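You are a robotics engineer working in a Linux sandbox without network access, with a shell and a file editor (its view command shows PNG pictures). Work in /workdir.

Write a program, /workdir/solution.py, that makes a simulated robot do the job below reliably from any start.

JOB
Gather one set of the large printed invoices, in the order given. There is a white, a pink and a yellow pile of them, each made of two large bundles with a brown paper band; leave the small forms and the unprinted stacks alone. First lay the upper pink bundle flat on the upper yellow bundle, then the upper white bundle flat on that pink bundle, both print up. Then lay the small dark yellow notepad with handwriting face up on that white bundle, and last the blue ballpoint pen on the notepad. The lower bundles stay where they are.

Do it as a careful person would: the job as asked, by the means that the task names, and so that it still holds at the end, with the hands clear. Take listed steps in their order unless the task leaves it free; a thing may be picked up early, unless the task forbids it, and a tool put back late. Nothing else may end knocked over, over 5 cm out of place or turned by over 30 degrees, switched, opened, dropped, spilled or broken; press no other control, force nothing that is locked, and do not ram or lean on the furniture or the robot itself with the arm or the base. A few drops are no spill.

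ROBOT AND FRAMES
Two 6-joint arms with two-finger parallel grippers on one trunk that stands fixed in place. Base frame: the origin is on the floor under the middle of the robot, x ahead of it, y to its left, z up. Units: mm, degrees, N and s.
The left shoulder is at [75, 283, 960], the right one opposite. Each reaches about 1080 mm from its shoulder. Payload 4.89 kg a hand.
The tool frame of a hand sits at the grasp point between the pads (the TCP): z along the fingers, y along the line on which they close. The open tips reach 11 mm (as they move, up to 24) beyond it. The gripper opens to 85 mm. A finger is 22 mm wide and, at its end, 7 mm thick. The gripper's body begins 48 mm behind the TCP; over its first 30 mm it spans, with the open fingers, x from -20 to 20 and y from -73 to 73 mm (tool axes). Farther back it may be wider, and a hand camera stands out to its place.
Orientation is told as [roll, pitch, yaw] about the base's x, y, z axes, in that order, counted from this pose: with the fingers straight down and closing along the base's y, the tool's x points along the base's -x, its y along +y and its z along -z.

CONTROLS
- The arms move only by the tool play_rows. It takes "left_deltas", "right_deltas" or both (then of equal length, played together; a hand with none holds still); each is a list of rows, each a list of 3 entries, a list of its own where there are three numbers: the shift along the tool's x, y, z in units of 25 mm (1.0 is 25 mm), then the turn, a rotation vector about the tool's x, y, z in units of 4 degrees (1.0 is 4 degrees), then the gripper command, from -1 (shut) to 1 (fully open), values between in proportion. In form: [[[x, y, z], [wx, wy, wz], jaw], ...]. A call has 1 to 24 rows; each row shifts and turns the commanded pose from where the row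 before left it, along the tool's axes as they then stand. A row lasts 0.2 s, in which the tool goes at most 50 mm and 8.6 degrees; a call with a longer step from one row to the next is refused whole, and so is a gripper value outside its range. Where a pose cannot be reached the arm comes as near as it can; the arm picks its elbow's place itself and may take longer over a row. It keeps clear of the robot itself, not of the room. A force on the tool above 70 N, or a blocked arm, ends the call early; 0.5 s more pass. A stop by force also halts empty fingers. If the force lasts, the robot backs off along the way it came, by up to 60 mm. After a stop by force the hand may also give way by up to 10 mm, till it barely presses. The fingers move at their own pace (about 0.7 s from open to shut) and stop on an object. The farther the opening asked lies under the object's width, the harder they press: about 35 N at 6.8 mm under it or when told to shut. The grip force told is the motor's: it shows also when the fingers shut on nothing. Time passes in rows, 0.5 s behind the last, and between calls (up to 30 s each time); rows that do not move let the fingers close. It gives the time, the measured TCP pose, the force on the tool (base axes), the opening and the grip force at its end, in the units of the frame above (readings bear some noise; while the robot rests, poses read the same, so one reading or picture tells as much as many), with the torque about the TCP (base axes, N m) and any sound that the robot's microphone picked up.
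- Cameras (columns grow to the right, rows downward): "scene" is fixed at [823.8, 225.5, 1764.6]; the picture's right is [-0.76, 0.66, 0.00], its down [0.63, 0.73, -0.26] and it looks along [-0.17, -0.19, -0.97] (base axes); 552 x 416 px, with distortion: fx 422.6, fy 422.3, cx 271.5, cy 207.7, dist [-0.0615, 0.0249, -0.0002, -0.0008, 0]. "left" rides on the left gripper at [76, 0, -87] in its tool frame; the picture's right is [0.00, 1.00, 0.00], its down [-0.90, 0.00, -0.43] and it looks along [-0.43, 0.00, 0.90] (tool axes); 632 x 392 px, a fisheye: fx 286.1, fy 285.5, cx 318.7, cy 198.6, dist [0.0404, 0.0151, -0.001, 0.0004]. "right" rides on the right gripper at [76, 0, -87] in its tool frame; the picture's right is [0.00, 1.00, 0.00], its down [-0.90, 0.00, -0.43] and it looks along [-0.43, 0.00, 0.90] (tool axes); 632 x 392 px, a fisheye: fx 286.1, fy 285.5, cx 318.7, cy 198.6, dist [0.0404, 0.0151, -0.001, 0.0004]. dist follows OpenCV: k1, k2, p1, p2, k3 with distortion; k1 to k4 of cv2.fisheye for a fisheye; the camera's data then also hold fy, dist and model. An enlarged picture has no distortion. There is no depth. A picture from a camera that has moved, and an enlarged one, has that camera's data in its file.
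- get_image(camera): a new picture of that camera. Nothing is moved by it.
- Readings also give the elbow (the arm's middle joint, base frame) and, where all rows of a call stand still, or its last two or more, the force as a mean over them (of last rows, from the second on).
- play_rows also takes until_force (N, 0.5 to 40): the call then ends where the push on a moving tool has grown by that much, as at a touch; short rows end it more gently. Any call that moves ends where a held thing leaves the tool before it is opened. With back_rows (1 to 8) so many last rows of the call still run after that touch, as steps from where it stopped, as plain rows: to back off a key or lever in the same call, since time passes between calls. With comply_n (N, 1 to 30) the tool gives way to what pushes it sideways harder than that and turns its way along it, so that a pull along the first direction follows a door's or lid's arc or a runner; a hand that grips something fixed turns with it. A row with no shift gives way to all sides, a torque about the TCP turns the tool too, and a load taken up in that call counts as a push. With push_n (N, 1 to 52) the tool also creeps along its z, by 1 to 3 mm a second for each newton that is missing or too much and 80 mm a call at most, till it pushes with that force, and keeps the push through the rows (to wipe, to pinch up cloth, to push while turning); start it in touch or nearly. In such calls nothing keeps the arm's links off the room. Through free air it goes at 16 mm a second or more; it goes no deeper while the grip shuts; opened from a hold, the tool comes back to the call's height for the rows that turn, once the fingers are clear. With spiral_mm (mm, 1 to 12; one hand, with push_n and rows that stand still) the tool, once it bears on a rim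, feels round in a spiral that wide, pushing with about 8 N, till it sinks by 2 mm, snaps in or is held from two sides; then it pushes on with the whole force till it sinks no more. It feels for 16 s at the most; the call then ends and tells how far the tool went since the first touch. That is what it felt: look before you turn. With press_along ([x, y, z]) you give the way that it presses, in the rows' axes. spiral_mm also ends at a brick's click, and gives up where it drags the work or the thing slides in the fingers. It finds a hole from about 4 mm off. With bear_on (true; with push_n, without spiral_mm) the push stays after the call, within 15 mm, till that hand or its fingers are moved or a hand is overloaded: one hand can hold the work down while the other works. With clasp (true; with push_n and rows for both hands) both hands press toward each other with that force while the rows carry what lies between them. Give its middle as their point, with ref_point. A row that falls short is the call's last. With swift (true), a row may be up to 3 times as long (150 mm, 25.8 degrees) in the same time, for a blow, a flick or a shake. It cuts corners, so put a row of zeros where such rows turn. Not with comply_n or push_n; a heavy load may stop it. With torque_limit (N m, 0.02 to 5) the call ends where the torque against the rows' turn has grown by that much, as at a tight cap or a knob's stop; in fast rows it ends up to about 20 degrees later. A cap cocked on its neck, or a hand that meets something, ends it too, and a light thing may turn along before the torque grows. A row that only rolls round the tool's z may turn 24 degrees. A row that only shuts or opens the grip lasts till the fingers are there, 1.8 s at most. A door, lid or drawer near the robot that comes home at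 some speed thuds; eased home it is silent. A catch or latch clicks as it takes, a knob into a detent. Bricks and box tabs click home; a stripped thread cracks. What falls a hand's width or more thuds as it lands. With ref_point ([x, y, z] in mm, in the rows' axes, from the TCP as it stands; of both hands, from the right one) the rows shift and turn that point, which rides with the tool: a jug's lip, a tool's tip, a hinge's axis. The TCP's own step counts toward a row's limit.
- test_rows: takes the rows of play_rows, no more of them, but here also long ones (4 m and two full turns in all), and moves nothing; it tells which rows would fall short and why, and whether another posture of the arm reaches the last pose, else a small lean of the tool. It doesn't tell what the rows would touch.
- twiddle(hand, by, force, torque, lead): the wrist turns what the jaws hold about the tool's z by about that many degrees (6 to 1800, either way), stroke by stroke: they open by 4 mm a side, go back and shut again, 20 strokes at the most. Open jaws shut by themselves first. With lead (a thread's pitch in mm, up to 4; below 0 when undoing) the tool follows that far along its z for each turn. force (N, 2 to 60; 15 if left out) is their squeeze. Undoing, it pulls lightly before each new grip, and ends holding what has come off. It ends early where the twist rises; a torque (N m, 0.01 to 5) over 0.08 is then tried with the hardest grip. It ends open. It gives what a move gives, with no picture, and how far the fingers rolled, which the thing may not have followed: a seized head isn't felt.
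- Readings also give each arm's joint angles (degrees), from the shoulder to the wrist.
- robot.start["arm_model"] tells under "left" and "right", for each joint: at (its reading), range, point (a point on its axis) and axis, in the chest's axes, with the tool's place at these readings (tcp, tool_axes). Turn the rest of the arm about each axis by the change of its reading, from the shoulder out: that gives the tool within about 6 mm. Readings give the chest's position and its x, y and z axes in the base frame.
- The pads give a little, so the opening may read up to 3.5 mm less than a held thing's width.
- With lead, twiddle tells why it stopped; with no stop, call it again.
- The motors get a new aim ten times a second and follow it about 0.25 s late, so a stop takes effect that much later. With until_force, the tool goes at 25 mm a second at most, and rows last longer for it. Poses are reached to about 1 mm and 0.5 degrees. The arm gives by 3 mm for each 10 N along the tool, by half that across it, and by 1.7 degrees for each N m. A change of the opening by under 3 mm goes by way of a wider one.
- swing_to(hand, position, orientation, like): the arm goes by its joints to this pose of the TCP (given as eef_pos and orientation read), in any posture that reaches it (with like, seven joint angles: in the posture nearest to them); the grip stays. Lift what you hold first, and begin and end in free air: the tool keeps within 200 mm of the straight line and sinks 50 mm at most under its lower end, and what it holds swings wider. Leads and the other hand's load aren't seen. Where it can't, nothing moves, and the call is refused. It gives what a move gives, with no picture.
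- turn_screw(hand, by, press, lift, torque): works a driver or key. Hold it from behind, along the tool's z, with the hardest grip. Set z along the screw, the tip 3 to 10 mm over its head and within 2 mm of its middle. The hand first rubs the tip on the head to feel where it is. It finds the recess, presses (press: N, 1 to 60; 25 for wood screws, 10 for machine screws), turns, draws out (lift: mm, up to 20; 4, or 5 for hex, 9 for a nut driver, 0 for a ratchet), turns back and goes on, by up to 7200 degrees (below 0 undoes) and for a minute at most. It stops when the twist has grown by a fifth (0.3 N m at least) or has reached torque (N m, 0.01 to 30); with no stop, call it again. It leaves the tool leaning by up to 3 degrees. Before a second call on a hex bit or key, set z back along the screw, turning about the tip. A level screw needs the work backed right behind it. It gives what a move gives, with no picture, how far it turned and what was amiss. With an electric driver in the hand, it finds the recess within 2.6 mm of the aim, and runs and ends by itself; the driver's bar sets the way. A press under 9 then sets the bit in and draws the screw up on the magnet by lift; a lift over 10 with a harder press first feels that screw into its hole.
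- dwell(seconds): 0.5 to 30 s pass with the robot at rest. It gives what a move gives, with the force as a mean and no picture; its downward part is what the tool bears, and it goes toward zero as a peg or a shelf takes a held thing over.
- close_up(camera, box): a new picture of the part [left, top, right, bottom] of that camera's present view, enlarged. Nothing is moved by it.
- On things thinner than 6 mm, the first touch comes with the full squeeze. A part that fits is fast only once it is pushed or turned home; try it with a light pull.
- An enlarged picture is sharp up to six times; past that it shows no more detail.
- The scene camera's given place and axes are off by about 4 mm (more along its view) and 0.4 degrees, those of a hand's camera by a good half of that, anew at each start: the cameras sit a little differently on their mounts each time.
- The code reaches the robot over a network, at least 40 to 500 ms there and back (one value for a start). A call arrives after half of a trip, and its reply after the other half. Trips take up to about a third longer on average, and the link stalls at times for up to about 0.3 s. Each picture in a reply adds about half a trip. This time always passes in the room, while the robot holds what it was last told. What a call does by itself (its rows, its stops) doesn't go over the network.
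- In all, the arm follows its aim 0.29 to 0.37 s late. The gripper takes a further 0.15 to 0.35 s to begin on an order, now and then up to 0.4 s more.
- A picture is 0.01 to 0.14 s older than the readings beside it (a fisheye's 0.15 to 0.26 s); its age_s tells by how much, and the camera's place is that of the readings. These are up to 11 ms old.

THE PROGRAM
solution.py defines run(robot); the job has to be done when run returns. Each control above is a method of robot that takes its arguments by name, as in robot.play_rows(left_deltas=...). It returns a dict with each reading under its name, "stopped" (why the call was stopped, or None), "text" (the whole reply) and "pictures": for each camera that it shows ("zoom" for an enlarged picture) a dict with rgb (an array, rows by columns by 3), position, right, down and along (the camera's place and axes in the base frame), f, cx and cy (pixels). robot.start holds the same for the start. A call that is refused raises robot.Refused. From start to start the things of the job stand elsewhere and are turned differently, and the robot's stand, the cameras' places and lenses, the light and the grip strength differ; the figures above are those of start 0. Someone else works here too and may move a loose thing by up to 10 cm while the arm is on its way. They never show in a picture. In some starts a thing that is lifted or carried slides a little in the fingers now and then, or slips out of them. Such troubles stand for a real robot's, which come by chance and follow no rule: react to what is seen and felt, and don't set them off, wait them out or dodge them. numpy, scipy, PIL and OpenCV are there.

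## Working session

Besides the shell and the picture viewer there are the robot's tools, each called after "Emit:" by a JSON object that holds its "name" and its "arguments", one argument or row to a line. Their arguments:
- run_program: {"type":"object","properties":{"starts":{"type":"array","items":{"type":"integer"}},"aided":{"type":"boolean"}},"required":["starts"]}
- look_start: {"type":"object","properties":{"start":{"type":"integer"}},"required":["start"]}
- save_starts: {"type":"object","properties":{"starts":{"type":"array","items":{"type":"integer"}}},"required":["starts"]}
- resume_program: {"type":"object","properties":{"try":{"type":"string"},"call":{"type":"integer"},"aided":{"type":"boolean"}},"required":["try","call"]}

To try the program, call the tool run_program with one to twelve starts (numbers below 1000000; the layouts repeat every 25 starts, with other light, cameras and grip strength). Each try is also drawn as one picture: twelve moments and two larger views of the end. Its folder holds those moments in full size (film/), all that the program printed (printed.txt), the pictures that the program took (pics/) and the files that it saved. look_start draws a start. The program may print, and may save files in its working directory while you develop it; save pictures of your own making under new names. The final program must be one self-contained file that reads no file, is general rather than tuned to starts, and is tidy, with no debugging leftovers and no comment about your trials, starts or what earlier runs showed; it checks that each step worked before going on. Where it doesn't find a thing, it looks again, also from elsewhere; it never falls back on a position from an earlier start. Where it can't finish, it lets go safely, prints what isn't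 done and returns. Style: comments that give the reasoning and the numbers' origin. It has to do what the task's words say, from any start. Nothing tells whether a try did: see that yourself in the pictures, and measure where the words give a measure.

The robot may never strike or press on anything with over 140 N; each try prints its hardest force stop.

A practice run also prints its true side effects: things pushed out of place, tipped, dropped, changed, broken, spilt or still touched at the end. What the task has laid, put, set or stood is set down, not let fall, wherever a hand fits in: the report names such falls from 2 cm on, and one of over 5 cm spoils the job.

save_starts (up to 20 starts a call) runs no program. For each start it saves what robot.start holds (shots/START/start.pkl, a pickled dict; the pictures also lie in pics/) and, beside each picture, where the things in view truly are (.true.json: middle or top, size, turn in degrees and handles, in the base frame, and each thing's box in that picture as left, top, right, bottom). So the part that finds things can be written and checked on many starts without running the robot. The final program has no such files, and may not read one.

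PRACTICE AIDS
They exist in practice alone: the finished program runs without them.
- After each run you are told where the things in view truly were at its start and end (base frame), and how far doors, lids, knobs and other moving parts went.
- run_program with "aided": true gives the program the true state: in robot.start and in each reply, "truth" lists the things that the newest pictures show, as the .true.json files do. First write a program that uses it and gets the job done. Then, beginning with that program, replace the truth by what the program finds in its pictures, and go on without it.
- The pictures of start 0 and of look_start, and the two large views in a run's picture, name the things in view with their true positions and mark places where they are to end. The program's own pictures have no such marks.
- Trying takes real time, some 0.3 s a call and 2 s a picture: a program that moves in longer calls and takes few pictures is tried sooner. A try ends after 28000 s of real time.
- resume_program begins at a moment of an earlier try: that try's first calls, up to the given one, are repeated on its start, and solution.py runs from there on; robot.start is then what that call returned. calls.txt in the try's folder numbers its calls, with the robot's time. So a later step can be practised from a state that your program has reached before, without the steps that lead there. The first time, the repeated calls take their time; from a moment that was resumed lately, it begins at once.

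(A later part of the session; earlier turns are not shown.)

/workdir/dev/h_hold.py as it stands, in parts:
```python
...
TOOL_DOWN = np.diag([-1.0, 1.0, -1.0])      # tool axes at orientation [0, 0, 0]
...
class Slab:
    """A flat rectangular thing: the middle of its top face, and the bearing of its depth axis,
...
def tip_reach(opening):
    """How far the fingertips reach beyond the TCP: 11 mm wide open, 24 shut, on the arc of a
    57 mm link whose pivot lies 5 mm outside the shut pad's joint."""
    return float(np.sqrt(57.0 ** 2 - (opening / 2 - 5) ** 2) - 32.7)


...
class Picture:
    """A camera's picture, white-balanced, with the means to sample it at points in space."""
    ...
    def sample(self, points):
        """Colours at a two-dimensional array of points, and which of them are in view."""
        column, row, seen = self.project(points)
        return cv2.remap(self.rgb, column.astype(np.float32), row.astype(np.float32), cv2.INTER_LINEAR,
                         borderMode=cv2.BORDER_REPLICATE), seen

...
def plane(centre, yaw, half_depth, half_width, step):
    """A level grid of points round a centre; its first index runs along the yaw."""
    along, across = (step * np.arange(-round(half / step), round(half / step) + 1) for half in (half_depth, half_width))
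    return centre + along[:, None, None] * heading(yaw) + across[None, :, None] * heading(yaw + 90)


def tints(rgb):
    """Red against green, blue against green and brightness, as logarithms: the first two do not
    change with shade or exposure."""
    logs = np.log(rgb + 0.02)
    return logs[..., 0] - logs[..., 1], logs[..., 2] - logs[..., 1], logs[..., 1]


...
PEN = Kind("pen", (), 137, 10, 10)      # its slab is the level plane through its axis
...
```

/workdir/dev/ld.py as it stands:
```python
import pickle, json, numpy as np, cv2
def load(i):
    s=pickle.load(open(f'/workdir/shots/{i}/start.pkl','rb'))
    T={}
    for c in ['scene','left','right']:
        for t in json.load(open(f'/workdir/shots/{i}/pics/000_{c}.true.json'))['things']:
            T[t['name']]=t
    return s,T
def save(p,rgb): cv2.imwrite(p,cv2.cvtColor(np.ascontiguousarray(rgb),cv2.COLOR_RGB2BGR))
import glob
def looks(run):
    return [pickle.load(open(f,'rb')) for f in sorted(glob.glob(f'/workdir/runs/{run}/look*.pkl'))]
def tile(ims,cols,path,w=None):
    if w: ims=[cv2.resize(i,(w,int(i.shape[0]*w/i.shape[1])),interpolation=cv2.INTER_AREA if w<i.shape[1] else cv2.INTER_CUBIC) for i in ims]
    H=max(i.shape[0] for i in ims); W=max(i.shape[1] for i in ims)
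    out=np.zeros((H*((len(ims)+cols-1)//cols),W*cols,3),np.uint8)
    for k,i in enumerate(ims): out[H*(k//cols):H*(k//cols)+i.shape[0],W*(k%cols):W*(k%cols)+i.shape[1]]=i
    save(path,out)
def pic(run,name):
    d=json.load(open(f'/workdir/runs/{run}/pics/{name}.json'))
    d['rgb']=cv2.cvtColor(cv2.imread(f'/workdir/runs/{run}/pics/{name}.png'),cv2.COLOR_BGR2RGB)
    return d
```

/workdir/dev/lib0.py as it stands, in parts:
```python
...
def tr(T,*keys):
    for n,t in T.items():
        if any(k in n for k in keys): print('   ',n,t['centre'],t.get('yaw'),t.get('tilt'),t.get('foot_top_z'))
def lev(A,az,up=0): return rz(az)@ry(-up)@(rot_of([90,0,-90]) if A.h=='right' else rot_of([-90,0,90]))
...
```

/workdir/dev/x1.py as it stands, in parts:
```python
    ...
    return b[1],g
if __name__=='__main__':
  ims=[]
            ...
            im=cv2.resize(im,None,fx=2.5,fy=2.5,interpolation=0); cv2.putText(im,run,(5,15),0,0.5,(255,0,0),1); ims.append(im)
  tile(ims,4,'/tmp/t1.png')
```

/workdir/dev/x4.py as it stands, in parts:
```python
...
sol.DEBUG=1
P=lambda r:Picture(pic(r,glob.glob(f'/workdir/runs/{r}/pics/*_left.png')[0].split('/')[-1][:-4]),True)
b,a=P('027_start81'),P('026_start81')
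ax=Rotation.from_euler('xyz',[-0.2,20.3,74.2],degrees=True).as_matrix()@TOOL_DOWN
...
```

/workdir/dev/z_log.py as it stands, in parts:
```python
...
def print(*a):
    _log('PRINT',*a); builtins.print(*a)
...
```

Emit:
{"name": "run_program", "arguments": {
  "starts": [111,112,103,104,113,108],
  "aided": true
}}

```text
start 111: the program ran to its end; ended at 286 s after 122 calls; force stops 0; side effects: none; picture: runs/028_start111/film.png
truly, at the start (base frame, mm): banded pink invoice bundle 01257 middle [746.0, 13.0, 777.0], turned -89.0 degrees; banded yellow invoice bundle 01257 middle [738.0, -263.0, 777.0], turned -96.0 degrees; banded white invoice bundle 01257 middle [752.0, 241.0, 778.0], turned -90.0 degrees; yellow notepad middle [975.0, 51.0, 842.0], turned -90.0 degrees; blue ballpoint pen middle [923.0, 162.0, 766.0], turned -106.0 degrees; banded white invoice bundle 01401 middle [750.0, 240.0, 766.0], turned -90.0 degrees; banded yellow invoice bundle 01401 middle [739.0, -262.0, 766.0], turned -96.0 degrees; banded pink invoice bundle 01401 middle [748.0, 14.0, 766.0], turned -89.0 degrees; small clear cup middle [972.0, 262.0, 778.0], turned -90.0 degrees
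truly, at the end (base frame, mm): banded pink invoice bundle 01257 middle [747.0, 12.0, 777.0], turned -88.0 degrees; banded yellow invoice bundle 01257 middle [738.0, -263.0, 777.0], turned -96.0 degrees; banded white invoice bundle 01257 middle [752.0, 241.0, 778.0], turned -90.0 degrees; yellow notepad middle [976.0, 51.0, 842.0], turned -91.0 degrees; blue ballpoint pen middle [738.0, 19.0, 788.0], turned -130.0 degrees; black rag middle [660.0, -828.0, 772.0], its own corners [[590.0, -875.0, 763.0], [731.0, -871.0, 764.0], [722.0, -780.0, 761.0], [587.0, -789.0, 757.0]], 66% lying open; banded white invoice bundle 01401 middle [750.0, 240.0, 766.0], turned -90.0 degrees; blank white slip stack middle [722.0, -709.0, 776.0], turned -98.0 degrees; topmost face-down pink sheet 01250 middle [771.0, -620.0, 794.0], its own corners [[609.0, -691.0, 793.0], [662.0, -482.0, 795.0], [932.0, -549.0, 794.0], [880.0, -759.0, 790.0]], 100% lying open; face-down yellow sheet 01250 middle [770.0, -619.0, 794.0], its own corners [[609.0, -690.0, 793.0], [661.0, -481.0, 795.0], [932.0, -548.0, 794.0], [880.0, -758.0, 790.0]], 100% lying open; face-down white sheet 01250 middle [770.0, -618.0, 794.0], its own corners [[608.0, -689.0, 793.0], [661.0, -480.0, 794.0], [931.0, -547.0, 793.0], [879.0, -757.0, 789.0]], 100% lying open; red rag middle [628.0, -933.0, 770.0], its own corners [[614.0, -862.0, 762.0], [619.0, -1004.0, 762.0], [648.0, -999.0, 765.0], [646.0, -867.0, 766.0]], 68% lying open; face-down pink sheet 01249 middle [753.0, -553.0, 794.0], its own corners [[593.0, -627.0, 794.0], [641.0, -417.0, 794.0], [913.0, -479.0, 794.0], [864.0, -690.0, 792.0]], 100% lying open; face-down white sheet 01249 middle [768.0, -580.0, 793.0], its own corners [[613.0, -665.0, 793.0],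 [647.0, -452.0, 793.0], [923.0, -495.0, 793.0], [889.0, -709.0, 791.0]], 100% lying open
0 40 -10 0 [1, 1, 2] stop 0
1 -24 26 20.0 [0, 16, 16] stop 4
2 -40 5 20.0 [0, 21, 21] stop 6
3 24 15 -12.0 [90, 90, 90] stop 3
4 40 -17 -12.0 [89, 90, 90] stop 3
5 -40 -21 0 [91, 91, 91] stop -0
6 24 -29 -30.0 [90, 90, 90] stop 10

start 112: the program ran to its end; ended at 222 s after 116 calls; force stops 0; side effects: none; picture: runs/028_start112/film.png
truly, at the start (base frame, mm): banded pink invoice bundle 01257 middle [696.0, -37.0, 777.0], turned -89.0 degrees; banded yellow invoice bundle 01257 middle [688.0, -313.0, 777.0], turned -96.0 degrees; banded white invoice bundle 01257 middle [702.0, 191.0, 778.0], turned -90.0 degrees; yellow notepad middle [925.0, 1.0, 842.0], turned -90.0 degrees; blue ballpoint pen middle [873.0, 112.0, 766.0], turned -106.0 degrees; banded white invoice bundle 01401 middle [700.0, 190.0, 766.0], turned -90.0 degrees; banded yellow invoice bundle 01401 middle [689.0, -312.0, 766.0], turned -96.0 degrees; banded pink invoice bundle 01401 middle [697.0, -36.0, 766.0], turned -89.0 degrees; small clear cup middle [922.0, 212.0, 778.0], turned -90.0 degrees
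truly, at the end (base frame, mm): banded pink invoice bundle 01257 middle [696.0, -37.0, 777.0], turned -89.0 degrees; banded yellow invoice bundle 01257 middle [688.0, -313.0, 777.0], turned -96.0 degrees; banded white invoice bundle 01257 middle [702.0, 191.0, 778.0], turned -90.0 degrees; yellow notepad middle [927.0, 1.0, 842.0], turned -91.0 degrees; blue ballpoint pen middle [695.0, -46.0, 789.0], turned -147.0 degrees; blank white slip stack middle [672.0, -759.0, 776.0], turned -98.0 degrees; face-down pink sheet 01249 middle [703.0, -603.0, 794.0], its own corners [[543.0, -677.0, 794.0], [591.0, -467.0, 794.0], [863.0, -529.0, 794.0], [814.0, -740.0, 792.0]], 100% lying open; topmost face-down pink sheet 01250 middle [721.0, -670.0, 794.0], its own corners [[559.0, -741.0, 793.0], [612.0, -532.0, 795.0], [882.0, -599.0, 794.0], [830.0, -809.0, 790.0]], 100% lying open; face-down yellow sheet 01250 middle [720.0, -669.0, 794.0], its own corners [[559.0, -740.0, 793.0], [611.0, -531.0, 795.0], [882.0, -598.0, 794.0], [830.0, -808.0, 790.0]], 100% lying open; face-down white sheet 01250 middle [720.0, -668.0, 794.0], its own corners [[558.0, -739.0, 793.0], [611.0, -530.0, 794.0], [881.0, -597.0, 793.0], [829.0, -807.0, 789.0]], 100% lying open; face-down white sheet 01249 middle [718.0, -630.0, 793.0], its own corners [[563.0, -715.0, 793.0], [597.0, -502.0, 793.0], [873.0, -545.0, 793.0], [839.0, -759.0, 791.0]], 100% lying open; face-down yellow sheet 01249 middle [716.0, -597.0, 794.0], its own corners [[556.0, -671.0, 794.0], [604.0, -461.0, 793.0], [876.0, -523.0, 793.0], [827.0, -734.0, 792.0]], 100% lying open; black rag middle [610.0, -878.0, 772.0], its own corners [[540.0, -925.0, 763.0], [681.0, -921.0, 764.0], [672.0, -830.0, 761.0], [537.0, -839.0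, 757.0]], 66% lying open; banded white invoice bundle 01401 middle [700.0, 190.0, 766.0], turned -90.0 degrees; face-down pink sheet 01248 middle [712.0, -574.0, 793.0], its own corners [[563.0, -668.0, 793.0], [583.0, -453.0, 793.0], [861.0, -480.0, 793.0], [840.0, -695.0, 793.0]], 100% lying open; gathered invoice stack middle [705.0, -568.0, 784.0], turned -96.0 degrees
0 40 -10 0 [0, 9, 9] stop 1
1 0 -18 12.0 [1, 11, 11] stop -0
2 40 -35 0 [2, 2, 2] stop 0
3 the left hand did not get to [642. -36. 890.] (stopped in row 9 (left hand): the held thing left the tool; the commanded pose is now the measured one)
4 0 -1 0 [1, 1, 1] stop 0
5 the left hand did not get to [677. -83. 890.] (stopped in row 9 (left hand): the held thing left the tool; the commanded pose is now the measured one)
6 0 -35 -30.0 [2, 25, 25] stop 0

start 103: the program ran to its end; ended at 221 s after 112 calls; force stops 0; side effects: pen was dropped, not set down; blue ballpoint pen was let fall 6 cm into its place; picture: runs/028_start103/film.png
truly, at the start (base frame, mm): banded pink invoice bundle 01257 middle [696.0, 63.0, 777.0], turned -89.0 degrees; banded yellow invoice bundle 01257 middle [688.0, -213.0, 777.0], turned -96.0 degrees; banded white invoice bundle 01257 middle [702.0, 291.0, 778.0], turned -90.0 degrees; yellow notepad middle [925.0, 101.0, 842.0], turned -90.0 degrees; blue ballpoint pen middle [860.0, 227.0, 766.0], turned -90.0 degrees; banded white invoice bundle 01401 middle [700.0, 290.0, 766.0], turned -90.0 degrees; banded yellow invoice bundle 01401 middle [689.0, -212.0, 766.0], turned -96.0 degrees; banded pink invoice bundle 01401 middle [698.0, 64.0, 766.0], turned -89.0 degrees; small clear cup middle [922.0, 312.0, 778.0], turned -90.0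 degrees; gathered invoice stack middle [705.0, -468.0, 784.0], turned -96.0 degrees; face-down pink sheet 01248 middle [712.0, -474.0, 793.0], its own corners [[563.0, -568.0, 793.0], [583.0, -353.0, 793.0], [861.0, -380.0, 793.0], [840.0, -595.0, 793.0]], 100% lying open
truly, at the end (base frame, mm): banded pink invoice bundle 01257 middle [697.0, 63.0, 777.0], turned -89.0 degrees; banded yellow invoice bundle 01257 middle [688.0, -213.0, 777.0], turned -96.0 degrees; banded white invoice bundle 01257 middle [696.0, 291.0, 778.0], turned -90.0 degrees; yellow notepad middle [925.0, 101.0, 842.0], turned -90.0 degrees; blue ballpoint pen middle [699.0, 82.0, 788.0], turned -121.0 degrees; black rag middle [610.0, -778.0, 772.0], its own corners [[541.0, -825.0, 763.0], [681.0, -821.0, 764.0], [672.0, -730.0, 761.0], [537.0, -739.0, 757.0]], 66% lying open; banded white invoice bundle 01401 middle [700.0, 290.0, 766.0], turned -90.0 degrees; blank white slip stack middle [672.0, -659.0, 776.0], turned -98.0 degrees; red rag middle [578.0, -883.0, 770.0], its own corners [[564.0, -812.0, 762.0], [569.0, -954.0, 762.0], [598.0, -949.0, 765.0], [597.0, -817.0, 766.0]], 68% lying open; topmost face-down pink sheet 01250 middle [721.0, -570.0, 794.0], its own corners [[559.0, -641.0, 793.0], [612.0, -432.0, 795.0], [882.0, -499.0, 794.0], [830.0, -709.0, 790.0]], 100% lying open; face-down yellow sheet 01250 middle [720.0, -569.0, 794.0], its own corners [[559.0, -640.0, 793.0], [611.0, -431.0, 795.0], [882.0, -498.0, 794.0], [830.0, -708.0, 790.0]], 100% lying open; face-down white sheet 01250 middle [720.0, -568.0, 794.0], its own corners [[558.0, -639.0, 793.0], [611.0, -430.0, 794.0], [881.0, -497.0, 793.0], [829.0, -707.0, 789.0]], 100% lying open; face-down white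 sheet 01249 middle [718.0, -530.0, 793.0], its own corners [[563.0, -615.0, 793.0], [597.0, -402.0, 793.0], [873.0, -445.0, 793.0], [839.0, -659.0, 791.0]], 100% lying open; face-down pink sheet 01249 middle [703.0, -503.0, 794.0], its own corners [[543.0, -577.0, 794.0], [591.0, -367.0, 794.0], [863.0, -429.0, 794.0], [814.0, -640.0, 792.0]], 100% lying open; flowered rag middle [652.0, -897.0, 759.0], its own corners [[613.0, -813.0, 767.0], [608.0, -946.0, 707.0], [685.0, -944.0, 698.0], [686.0, -813.0, 763.0]], 55% lying open; face-down yellow sheet 01249 middle [716.0, -497.0, 794.0], its own corners [[556.0, -571.0, 794.0], [604.0, -361.0, 793.0], [876.0, -423.0, 793.0], [827.0, -634.0, 792.0]], 100% lying open
0 the pen is not in the hand
1 the pen is not in the hand
2 the left hand did not get to [711.  64. 890.] (stopped in row 11 (left hand): the held thing left the tool; the commanded pose is now the measured one)
3 40 25 -12.0 [130, 132, 132] stop 2
4 the left hand did not get to [731.  65. 890.] (stopped in row 5 (left hand): the held thing left the tool; the commanded pose is now the measured one)
5 -40 -30 0 [89, 89, 89] stop 0
6 24 -25 -20.0 [91, 92, 92] stop -0

start 104: the program ran to its end; ended at 239 s after 104 calls; force stops 0; side effects: spilled 7 ml or g; something was spilt; picture: runs/028_start104/film.png
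truly, at the start (base frame, mm): banded pink invoice bundle 01257 middle [696.0, -37.0, 777.0], turned -89.0 degrees; banded yellow invoice bundle 01257 middle [688.0, -313.0, 777.0], turned -96.0 degrees; banded white invoice bundle 01257 middle [702.0, 191.0, 778.0], turned -90.0 degrees; yellow notepad middle [925.0, 1.0, 842.0], turned -90.0 degrees; blue ballpoint pen middle [936.0, 151.0, 766.0], turned -8.0 degrees; banded yellow invoice bundle 01401 middle [689.0, -312.0, 766.0], turned -96.0 degrees; banded white invoice bundle 01401 middle [700.0, 190.0, 766.0], turned -90.0 degrees; face-down pink sheet 01248 middle [712.0, -574.0, 793.0], its own corners [[563.0, -668.0, 793.0], [583.0, -453.0, 793.0], [861.0, -480.0, 793.0], [840.0, -695.0, 793.0]], 100% lying open; gathered invoice stack middle [705.0, -568.0, 784.0], turned -96.0 degrees; gathered invoice stack middle [698.0, -562.0, 768.0], turned -97.0 degrees; face-down yellow sheet 01249 middle [716.0, -597.0, 794.0], its own corners [[556.0, -671.0, 794.0], [604.0, -461.0, 793.0], [876.0, -523.0, 793.0], [827.0, -734.0, 792.0]], 100% lying open; face-down pink sheet 01249 middle [703.0, -603.0, 794.0], its own corners [[543.0, -677.0, 794.0], [591.0, -467.0, 794.0], [863.0, -529.0, 794.0], [814.0, -740.0, 792.0]], 100% lying open; face-down white sheet 01249 middle [718.0, -630.0, 793.0], its own corners [[563.0, -715.0, 793.0], [597.0, -502.0, 793.0], [873.0, -545.0, 793.0], [839.0, -759.0, 791.0]], 100% lying open; banded pink invoice bundle 01401 middle [697.0, -36.0, 766.0], turned -89.0 degrees; small clear cup middle [922.0, 212.0, 778.0], turned -90.0 degrees; face-down white sheet 01250 middle [720.0, -668.0, 794.0], its own corners [[558.0, -739.0, 793.0], [611.0, -530.0, 794.0], [881.0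, -597.0, 793.0], [829.0, -807.0, 789.0]], 100% lying open
truly, at the end (base frame, mm): banded pink invoice bundle 01257 middle [696.0, -37.0, 777.0], turned -89.0 degrees; banded yellow invoice bundle 01257 middle [688.0, -313.0, 777.0], turned -96.0 degrees; banded white invoice bundle 01257 middle [702.0, 191.0, 778.0], turned -90.0 degrees; yellow notepad middle [925.0, 1.0, 842.0], turned -90.0 degrees; blue ballpoint pen middle [670.0, -19.0, 789.0], turned 73.0 degrees; blank white slip stack middle [672.0, -759.0, 776.0], turned -98.0 degrees; face-down pink sheet 01249 middle [703.0, -603.0, 794.0], its own corners [[543.0, -677.0, 794.0], [591.0, -467.0, 794.0], [863.0, -529.0, 794.0], [814.0, -740.0, 792.0]], 100% lying open; topmost face-down pink sheet 01250 middle [721.0, -670.0, 794.0], its own corners [[559.0, -741.0, 793.0], [612.0, -532.0, 795.0], [882.0, -599.0, 794.0], [830.0, -809.0, 790.0]], 100% lying open; face-down yellow sheet 01250 middle [720.0, -669.0, 794.0], its own corners [[559.0, -740.0, 793.0], [611.0, -531.0, 795.0], [882.0, -598.0, 794.0], [830.0, -808.0, 790.0]], 100% lying open; face-down white sheet 01250 middle [720.0, -668.0, 794.0], its own corners [[558.0, -739.0, 793.0], [611.0, -530.0, 794.0], [881.0, -597.0, 793.0], [829.0, -807.0, 789.0]], 100% lying open; face-down white sheet 01249 middle [718.0, -630.0, 793.0], its own corners [[563.0, -715.0, 793.0], [597.0, -502.0, 793.0], [873.0, -545.0, 793.0], [839.0, -759.0, 791.0]], 100% lying open; banded white invoice bundle 01401 middle [700.0, 190.0, 766.0], turned -90.0 degrees; black rag middle [610.0, -878.0, 772.0], its own corners [[540.0, -925.0, 763.0], [681.0, -921.0, 764.0], [672.0, -830.0, 761.0], [537.0, -839.0, 757.0]], 66% lying open; face-down yellow sheet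 01249 middle [716.0, -597.0, 794.0], its own corners [[556.0, -671.0, 794.0], [604.0, -461.0, 793.0], [876.0, -523.0, 793.0], [827.0, -734.0, 792.0]], 100% lying open; face-down pink sheet 01248 middle [712.0, -574.0, 793.0], its own corners [[563.0, -668.0, 793.0], [583.0, -453.0, 793.0], [861.0, -480.0, 793.0], [840.0, -695.0, 793.0]], 100% lying open; gathered invoice stack middle [705.0, -568.0, 784.0], turned -96.0 degrees
0 the pen is not in the hand
1 the left hand did not get to [932. 174. 803.] (out of reach)
2 the pen is not in the hand
3 32 33 0 [0, 0, 0] stop -0
4 the left hand did not get to [665. -45. 890.] (stopped in row 9 (left hand): the held thing left the tool; the commanded pose is now the measured one)
5 -40 32 0 [41, 41, 41] stop 0
6 0 8 -12.0 [44, 40, 40] stop 0

start 113: the program ran to its end; ended at 250 s after 120 calls; force stops 0; side effects: none; picture: runs/028_start113/film.png
truly, at the start (base frame, mm): banded pink invoice bundle 01257 middle [696.0, 63.0, 777.0], turned -89.0 degrees; banded yellow invoice bundle 01257 middle [688.0, -213.0, 777.0], turned -96.0 degrees; banded white invoice bundle 01257 middle [702.0, 291.0, 778.0], turned -90.0 degrees; yellow notepad middle [925.0, 101.0, 842.0], turned -90.0 degrees; blue ballpoint pen middle [873.0, 212.0, 766.0], turned -106.0 degrees; banded yellow invoice bundle 01401 middle [689.0, -212.0, 766.0], turned -96.0 degrees; banded pink invoice bundle 01401 middle [698.0, 64.0, 766.0], turned -89.0 degrees; banded white invoice bundle 01401 middle [700.0, 290.0, 766.0], turned -90.0 degrees
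truly, at the end (base frame, mm): banded pink invoice bundle 01257 middle [696.0, 63.0, 777.0], turned -89.0 degrees; banded yellow invoice bundle 01257 middle [688.0, -213.0, 777.0], turned -96.0 degrees; banded white invoice bundle 01257 middle [702.0, 291.0, 778.0], turned -90.0 degrees; yellow notepad middle [926.0, 101.0, 842.0], turned -91.0 degrees; blue ballpoint pen middle [680.0, 56.0, 788.0], turned 31.0 degrees; black rag middle [610.0, -778.0, 772.0], its own corners [[541.0, -825.0, 763.0], [681.0, -821.0, 764.0], [672.0, -730.0, 761.0], [537.0, -739.0, 757.0]], 66% lying open; banded white invoice bundle 01401 middle [700.0, 290.0, 766.0], turned -90.0 degrees; blank white slip stack middle [672.0, -659.0, 776.0], turned -98.0 degrees; red rag middle [578.0, -883.0, 770.0], its own corners [[564.0, -812.0, 762.0], [569.0, -954.0, 762.0], [598.0, -949.0, 765.0], [597.0, -817.0, 766.0]], 68% lying open; topmost face-down pink sheet 01250 middle [721.0, -570.0, 794.0], its own corners [[559.0, -641.0, 793.0], [612.0, -432.0, 795.0], [882.0, -499.0, 794.0], [830.0, -709.0, 790.0]], 100% lying open; face-down yellow sheet 01250 middle [720.0, -569.0, 794.0], its own corners [[559.0, -640.0, 793.0], [611.0, -431.0, 795.0], [882.0, -498.0, 794.0], [830.0, -708.0, 790.0]], 100% lying open; face-down white sheet 01250 middle [720.0, -568.0, 794.0], its own corners [[558.0, -639.0, 793.0], [611.0, -430.0, 794.0], [881.0, -497.0, 793.0], [829.0, -707.0, 789.0]], 100% lying open; face-down white sheet 01249 middle [718.0, -530.0, 793.0], its own corners [[563.0, -615.0, 793.0], [597.0, -402.0, 793.0], [873.0, -445.0, 793.0], [839.0, -659.0, 791.0]], 100% lying open; face-down pink sheet 01249 middle [703.0, -503.0, 794.0], its own corners [[543.0, -577.0, 794.0], [591.0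, -367.0, 794.0], [863.0, -429.0, 794.0], [814.0, -640.0, 792.0]], 100% lying open; flowered rag middle [652.0, -897.0, 759.0], its own corners [[613.0, -813.0, 767.0], [608.0, -946.0, 707.0], [685.0, -944.0, 698.0], [686.0, -813.0, 763.0]], 55% lying open; face-down yellow sheet 01249 middle [716.0, -497.0, 794.0], its own corners [[556.0, -571.0, 794.0], [604.0, -361.0, 793.0], [876.0, -423.0, 793.0], [827.0, -634.0, 792.0]], 100% lying open
0 40 -10 0 [0, 1, 0] stop -0
1 40 7 0 [0, 0, 0] stop -0
2 0 37 0 [0, 1, 1] stop 0
3 24 -10 0 [1, 1, 1] stop -0
4 -40 19 12.0 [1, 12, 12] stop 1
5 -40 -31 12.0 [45, 44, 44] stop 0
6 32 3 -30.0 [42, 42, 41] stop 5

start 108: the program ran to its end; ended at 214 s after 118 calls; force stops 0; side effects: none; picture: runs/028_start108/film.png
truly, at the start (base frame, mm): banded pink invoice bundle 01257 middle [746.0, 13.0, 777.0], turned -89.0 degrees; banded yellow invoice bundle 01257 middle [738.0, -263.0, 777.0], turned -96.0 degrees; banded white invoice bundle 01257 middle [752.0, 241.0, 778.0], turned -90.0 degrees; yellow notepad middle [975.0, 51.0, 842.0], turned -90.0 degrees; blue ballpoint pen middle [923.0, 256.0, 766.0], turned -90.0 degrees; banded white invoice bundle 01401 middle [750.0, 240.0, 766.0], turned -90.0 degrees; banded yellow invoice bundle 01401 middle [739.0, -262.0, 766.0], turned -96.0 degrees; banded pink invoice bundle 01401 middle [748.0, 14.0, 766.0], turned -89.0 degrees; small clear cup middle [972.0, 262.0, 778.0], turned -90.0 degrees; green rag middle [1056.0, 430.0, 776.0], its own corners [[957.0, 569.0, 763.0], [965.0, 296.0, 761.0], [1163.0, 316.0, 761.0], [1156.0, 559.0, 761.0]], 56% lying open
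truly, at the end (base frame, mm): banded pink invoice bundle 01257 middle [746.0, 13.0, 777.0], turned -89.0 degrees; banded yellow invoice bundle 01257 middle [738.0, -263.0, 777.0], turned -96.0 degrees; banded white invoice bundle 01257 middle [752.0, 241.0, 778.0], turned -90.0 degrees; yellow notepad middle [975.0, 51.0, 842.0], turned -90.0 degrees; blue ballpoint pen middle [753.0, 14.0, 789.0], turned 96.0 degrees; black rag middle [660.0, -828.0, 772.0], its own corners [[590.0, -875.0, 763.0], [731.0, -871.0, 764.0], [722.0, -780.0, 761.0], [587.0, -789.0, 757.0]], 66% lying open; blank white slip stack middle [722.0, -709.0, 776.0], turned -98.0 degrees; banded white invoice bundle 01401 middle [750.0, 240.0, 766.0], turned -90.0 degrees; topmost face-down pink sheet 01250 middle [771.0, -620.0, 794.0], its own corners [[609.0, -691.0, 793.0], [662.0, -482.0, 795.0], [932.0, -549.0, 794.0], [880.0, -759.0, 790.0]], 100% lying open; face-down yellow sheet 01250 middle [770.0, -619.0, 794.0], its own corners [[609.0, -690.0, 793.0], [661.0, -481.0, 795.0], [932.0, -548.0, 794.0], [880.0, -758.0, 790.0]], 100% lying open; face-down white sheet 01250 middle [770.0, -618.0, 794.0], its own corners [[608.0, -689.0, 793.0], [661.0, -480.0, 794.0], [931.0, -547.0, 793.0], [879.0, -757.0, 789.0]], 100% lying open; red rag middle [628.0, -933.0, 770.0], its own corners [[614.0, -862.0, 762.0], [619.0, -1004.0, 762.0], [648.0, -999.0, 765.0], [646.0, -867.0, 766.0]], 68% lying open; face-down pink sheet 01249 middle [753.0, -553.0, 794.0], its own corners [[593.0, -627.0, 794.0], [641.0, -417.0, 794.0], [913.0, -479.0, 794.0], [864.0, -690.0, 792.0]], 100% lying open; face-down white sheet 01249 middle [768.0, -580.0, 793.0], its own corners [[613.0, -665.0, 793.0], [647.0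, -452.0, 793.0], [923.0, -495.0, 793.0], [889.0, -709.0, 791.0]], 100% lying open
0 40 0 0 [2, 2, 2] stop 0
1 40 23 30.0 [2, 14, 14] stop 0
2 -40 26 20.0 [1, 19, 19] stop -0
3 -40 0 30.0 [0, 25, 24] stop 8
4 -24 5 12.0 [0, 3, 3] stop 0
5 the left hand did not get to [749. -28. 890.] (stopped in row 10 (left hand): the held thing left the tool; the commanded pose is now the measured one)
6 0 36 20.0 [2, 17, 17] stop -1
```

```bash
cd /workdir/dev; cat > x5.py <<'E'
import sys; sys.path.insert(0,'/tmp')
from ld import *
import sol; from sol import *
def samples():
    for f in sorted(glob.glob('/workdir/runs/028*/hold.pkl')):
        for k,o in enumerate(pickle.load(open(f,'rb'))):
            P=[Picture(s[0],True) for s in o['shots']]
            dr=[np.degrees(np.arcsin(max(0,(s[1]['foot_top_z'][1]-s[1]['foot_top_z'][0]-11))/137)) if s[1] else np.nan for s in o['shots']]
            yield f.split('/')[-2][9:]+'.%d'%k,P,Slab(*o['pen'],137,10),o['tips'],o['hinge'],dr,o['grip']
    Q=lambda r:Picture(pic(r,glob.glob(f'/workdir/runs/{r}/pics/*_left.png')[0].split('/')[-1][:-4]),True)
    ax=Rotation.from_euler('xyz',[-0.2,20.3,74.2],degrees=True).as_matrix()@TOOL_DOWN
    yield '81',[Q('027_start81'),Q('026_start81'),Q('026_start81')],Slab(np.array([825,212,766.]),74,137,10),np.array([835.8,248.2,786.6])+ax[:,2]*tip_reach(10),ax[:,1],[0,25,25],(0,32,-20,0)
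if __name__=='__main__':
    ims=[]
    for n,P,pen,tips,hinge,dr,g in samples():
        ims.append(np.hstack([np.asarray(p.data['rgb'])[:,285:352] for p in P]).copy()); cv2.putText(ims[-1],'%s %.0f %.0f'%(n,dr[1],dr[2]),(3,385),0,0.5,(255,0,0),2)
    tile(ims,9,'/tmp/t1.png')
E
python x5.py
```

```text
(no output)
```

View /tmp/t1.png

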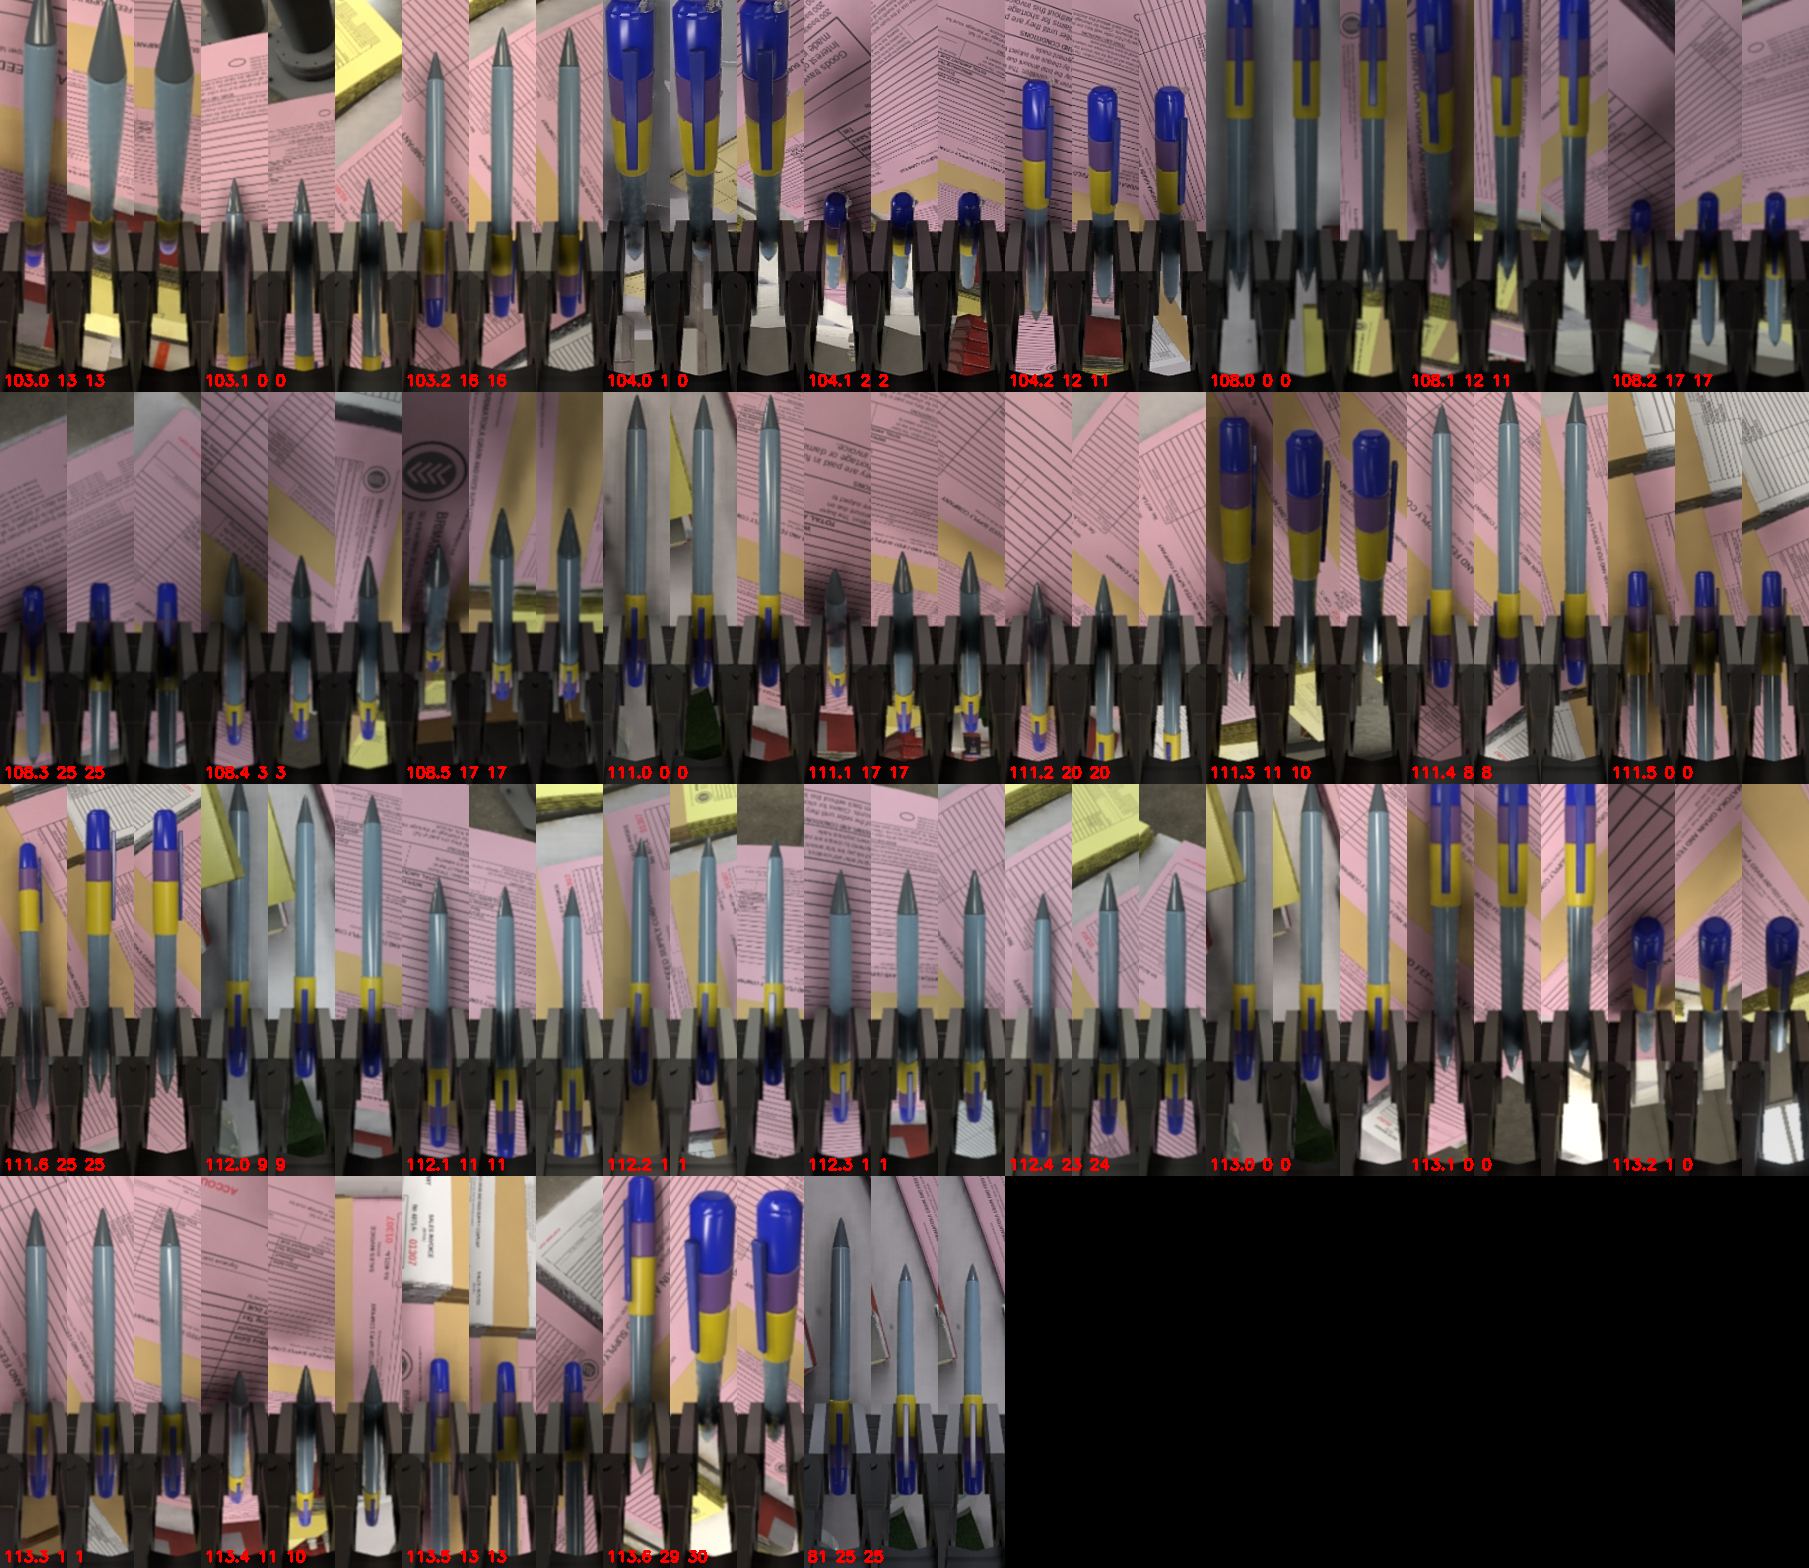

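```bash
cd /workdir/dev; cat > x6.py <<'E'
from x5 import *
def est(before,after,pen,tips,hinge,var):
    strip = plane(pen.top, pen.yaw, PEN.depth / 2 + 10, 10, 1.0) - tips
    def colours(picture, angle):
        points = tips + strip @ Rotation.from_rotvec(hinge * angle, degrees=True).as_matrix().T
        rgb, _ = picture.sample(picture.position + (points - before.position) @ before.frame.T @ picture.frame)
        red, blue, light = tints(cv2.blur(rgb, (3, 3)))
        f=[(blue-red-0.08)/0.2, (-blue-0.6)/0.4, (blue-0.3)/0.4]
        if var==1: f=[np.maximum(f[0],f[1]),f[2]]
        if var==2: f=[f[0]/1.5,f[1],f[2]]
        if var==3: f=[(blue-red-0.05)/0.15,f[1],f[2]]
        return np.clip(f,0,1)
    first=colours(before,0)
    A=np.arange(-60,61,3); m=np.array([((colours(after,a)-first)**2).sum() for a in A])
    return A[m.argmin()],m[A==0][0]/m.min(),m[A==0][0]-m.min()
for n,P,pen,tips,hinge,dr,g in sorted(samples(),key=lambda s:s[5][1]):
    print('%-6s %3.0f %3.0f al%4d t%4d'%(n,dr[1],dr[2],g[1],g[2]),' | '.join(' '.join('%3d(%.1f,%3.0f)'%est(P[0],P[i],pen,tips,hinge,v) for i in (1,2)) for v in (0,1,2,3)))
E
python x6.py
```

```text
103.1    0   0 al -40 t -30   0(1.0,  0)   0(1.0,  0) |   0(1.0,  0)   0(1.0,  0) |   0(1.0,  0)   0(1.0,  0) |   0(1.0,  0)   0(1.0,  0)
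111.5    0   0 al -40 t -21   0(1.0,  0)   0(1.0,  0) |   0(1.0,  0)   0(1.0,  0) |   0(1.0,  0)   0(1.0,  0) |   0(1.0,  0)   0(1.0,  0)
108.0    0   0 al  40 t   0   0(1.0,  0)   0(1.0,  0) |   0(1.0,  0)   0(1.0,  0) |   0(1.0,  0)  -3(1.0,  2) |  -3(1.0,  1)   0(1.0,  0)
111.0    0   0 al  40 t -10   0(1.0,  0)   3(1.1, 11) |   0(1.0,  0)   3(1.1, 11) |   0(1.0,  0)   3(1.1,  9) |   0(1.0,  0)   3(1.1, 14)
113.0    0   0 al  40 t -10   0(1.0,  0)   3(1.1,  6) |   0(1.0,  0)   3(1.1,  6) |   0(1.0,  0)   3(1.1,  6) |   0(1.0,  0)   3(1.0,  3)
113.1    0   0 al  40 t   7   0(1.0,  0)   0(1.0,  0) |   0(1.0,  0)   0(1.0,  0) |   0(1.0,  0)   0(1.0,  0) |   0(1.0,  0)   0(1.0,  0)
104.0    1   0 al  32 t  33   0(1.0,  0)   0(1.0,  0) |   0(1.0,  0)   0(1.0,  0) |   0(1.0,  0)   0(1.0,  0) |   0(1.0,  0)   0(1.0,  0)
112.2    1   1 al  40 t -35   0(1.0,  0)  -3(1.0,  3) |   0(1.0,  0)  -3(1.0,  3) |   0(1.0,  0)   0(1.0,  0) |   0(1.0,  0)  -3(1.0,  4)
112.3    1   1 al   0 t  -1   0(1.0,  0)   0(1.0,  0) |   0(1.0,  0)   0(1.0,  0) |   0(1.0,  0)   0(1.0,  0) |   0(1.0,  0)   0(1.0,  0)
113.2    1   0 al   0 t  37   0(1.0,  0)   0(1.0,  0) |   0(1.0,  0)   0(1.0,  0) |   0(1.0,  0)   0(1.0,  0) |   0(1.0,  0)   0(1.0,  0)
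113.3    1   1 al  24 t -10   0(1.0,  0)   0(1.0,  0) |   0(1.0,  0)   0(1.0,  0) |   0(1.0,  0)   0(1.0,  0) |   0(1.0,  0)   0(1.0,  0)
104.1    2   2 al -40 t  32   0(1.0,  0)   0(1.0,  0) |   0(1.0,  0)   0(1.0,  0) |   0(1.0,  0)   0(1.0,  0) |   0(1.0,  0)   0(1.0,  0)
108.4    3   3 al -24 t   5   3(1.4, 93)   3(1.8,159) |   3(1.4, 92)   3(1.8,159) |   3(1.5, 83)   3(2.0,147) |   3(1.5,102)   3(1.8,168)
111.4    8   8 al  40 t -17   9(1.8, 58)   9(1.6, 71) |   9(1.8, 58)   9(1.6, 71) |   9(1.8, 42)   9(1.6, 47) |   9(2.0, 78)   9(1.8, 91)
112.0    9   9 al  40 t -10  -6(1.2, 19)  -6(1.0,  2) |  -6(1.2, 19)  -6(1.0,  2) |  -6(1.2, 18)  -3(1.0,  0) |  -9(1.2, 41)  -9(1.1, 29)
111.3   11  10 al  24 t  15  12(2.1,239)  12(2.6,277) |  12(1.7,162)  12(2.0,186) |  12(2.4,223)  12(3.1,259) |  12(2.2,283)  12(2.5,310)
113.4   11  10 al -40 t  19  -9(3.2,415)  -9(2.6,305) |  -9(2.0,181)  -9(1.7,136) |  -9(3.7,337)  -9(3.1,246) |  -9(3.2,539)  -9(2.9,394)
112.1   11  11 al   0 t -18  -9(2.0,165)  -9(1.5,114) |  -9(2.0,165)  -9(1.5,114) |  -9(2.4,156)  -9(1.7,117) |  -9(2.2,172)  -9(1.6,111)
104.2   12  11 al   0 t   8   9(1.8,160)   9(1.5,126) |   9(1.7,135)   9(1.4,107) |   9(1.9,134)   9(1.5,103) |   9(1.8,190)   9(1.5,147)
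108.1   12  11 al  40 t  23 -15(1.4,169) -12(1.3,138) | -12(1.3,108) -12(1.2, 95) | -12(1.3,135) -15(1.3,111) | -15(1.3,149) -12(1.4,161)
103.0   13  13 al  40 t  25  12(1.9,158)  12(1.7,144) |  12(1.9,158)  12(1.7,144) |  12(1.7,117)  15(1.8,128) |  12(1.9,179)  12(1.6,148)
113.5   13  13 al -40 t -31  -9(1.2, 13)  -6(1.0,  3) |  -9(1.2, 13)  -6(1.0,  3) |  -9(1.3, 17)  -6(1.1,  7) |  -6(1.0,  0)   0(1.0,  0)
103.2   16  16 al  24 t -25  12(2.3,124)  15(2.3,124) |  12(2.3,124)  15(2.3,124) |  12(2.5,106)  15(2.5,106) |  15(2.1,142)  15(2.1,137)
111.1   17  17 al -24 t  26 -18(2.3,387) -18(2.0,287) | -18(2.0,289) -18(1.7,197) | -18(2.4,256) -18(1.9,192) | -18(2.3,417) -18(2.1,347)
108.5   17  17 al   0 t  36 -12(2.3,317) -12(2.1,329) | -12(1.9,225) -12(1.8,239) | -12(2.2,232) -12(2.0,234) | -12(2.3,361) -12(2.2,361)
108.2   17  17 al -40 t  26 -18(2.1,285) -18(2.2,273) | -18(2.1,281) -18(2.2,268) | -18(1.9,184) -18(2.0,180) | -18(2.1,321) -18(2.3,350)
111.2   20  20 al -40 t   5  48(2.1,474) -15(1.5,252) |  48(1.5,185)  -6(1.1, 47) |  48(2.1,413) -15(1.4,181) |  48(1.9,459) -15(1.6,299)
112.4   23  24 al   0 t -35  18(2.1,183)  18(1.6,131) |  18(2.2,188)  18(1.6,135) |  18(2.1,169)  18(1.7,135) |  18(2.1,197)  18(1.6,132)
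108.3   25  25 al -40 t   0 -12(1.6,180)  -9(2.2,188) | -12(1.5,169)  -9(2.1,180) |  -9(1.4, 97)  -9(2.0,128) | -12(1.8,268)  -9(2.1,241)
81      25  25 al  32 t -20   0(1.0,  0)   0(1.0,  0) |   0(1.0,  0)   0(1.0,  0) |   0(1.0,  0)   0(1.0,  0) | -27(1.1, 39) -27(1.1, 39)
111.6   25  25 al  24 t -29  24(1.8,316)  30(1.8,349) |  24(1.7,299)  30(1.8,331) |  27(2.1,328)  30(2.1,354) |  24(1.8,330)  24(1.8,352)
113.6   29  30 al  32 t   3  30(2.6,854)  30(2.9,877) |  30(1.9,468)  30(2.0,493) |  30(2.8,820)  30(2.9,829) |  30(2.6,913)  30(2.8,927)
```

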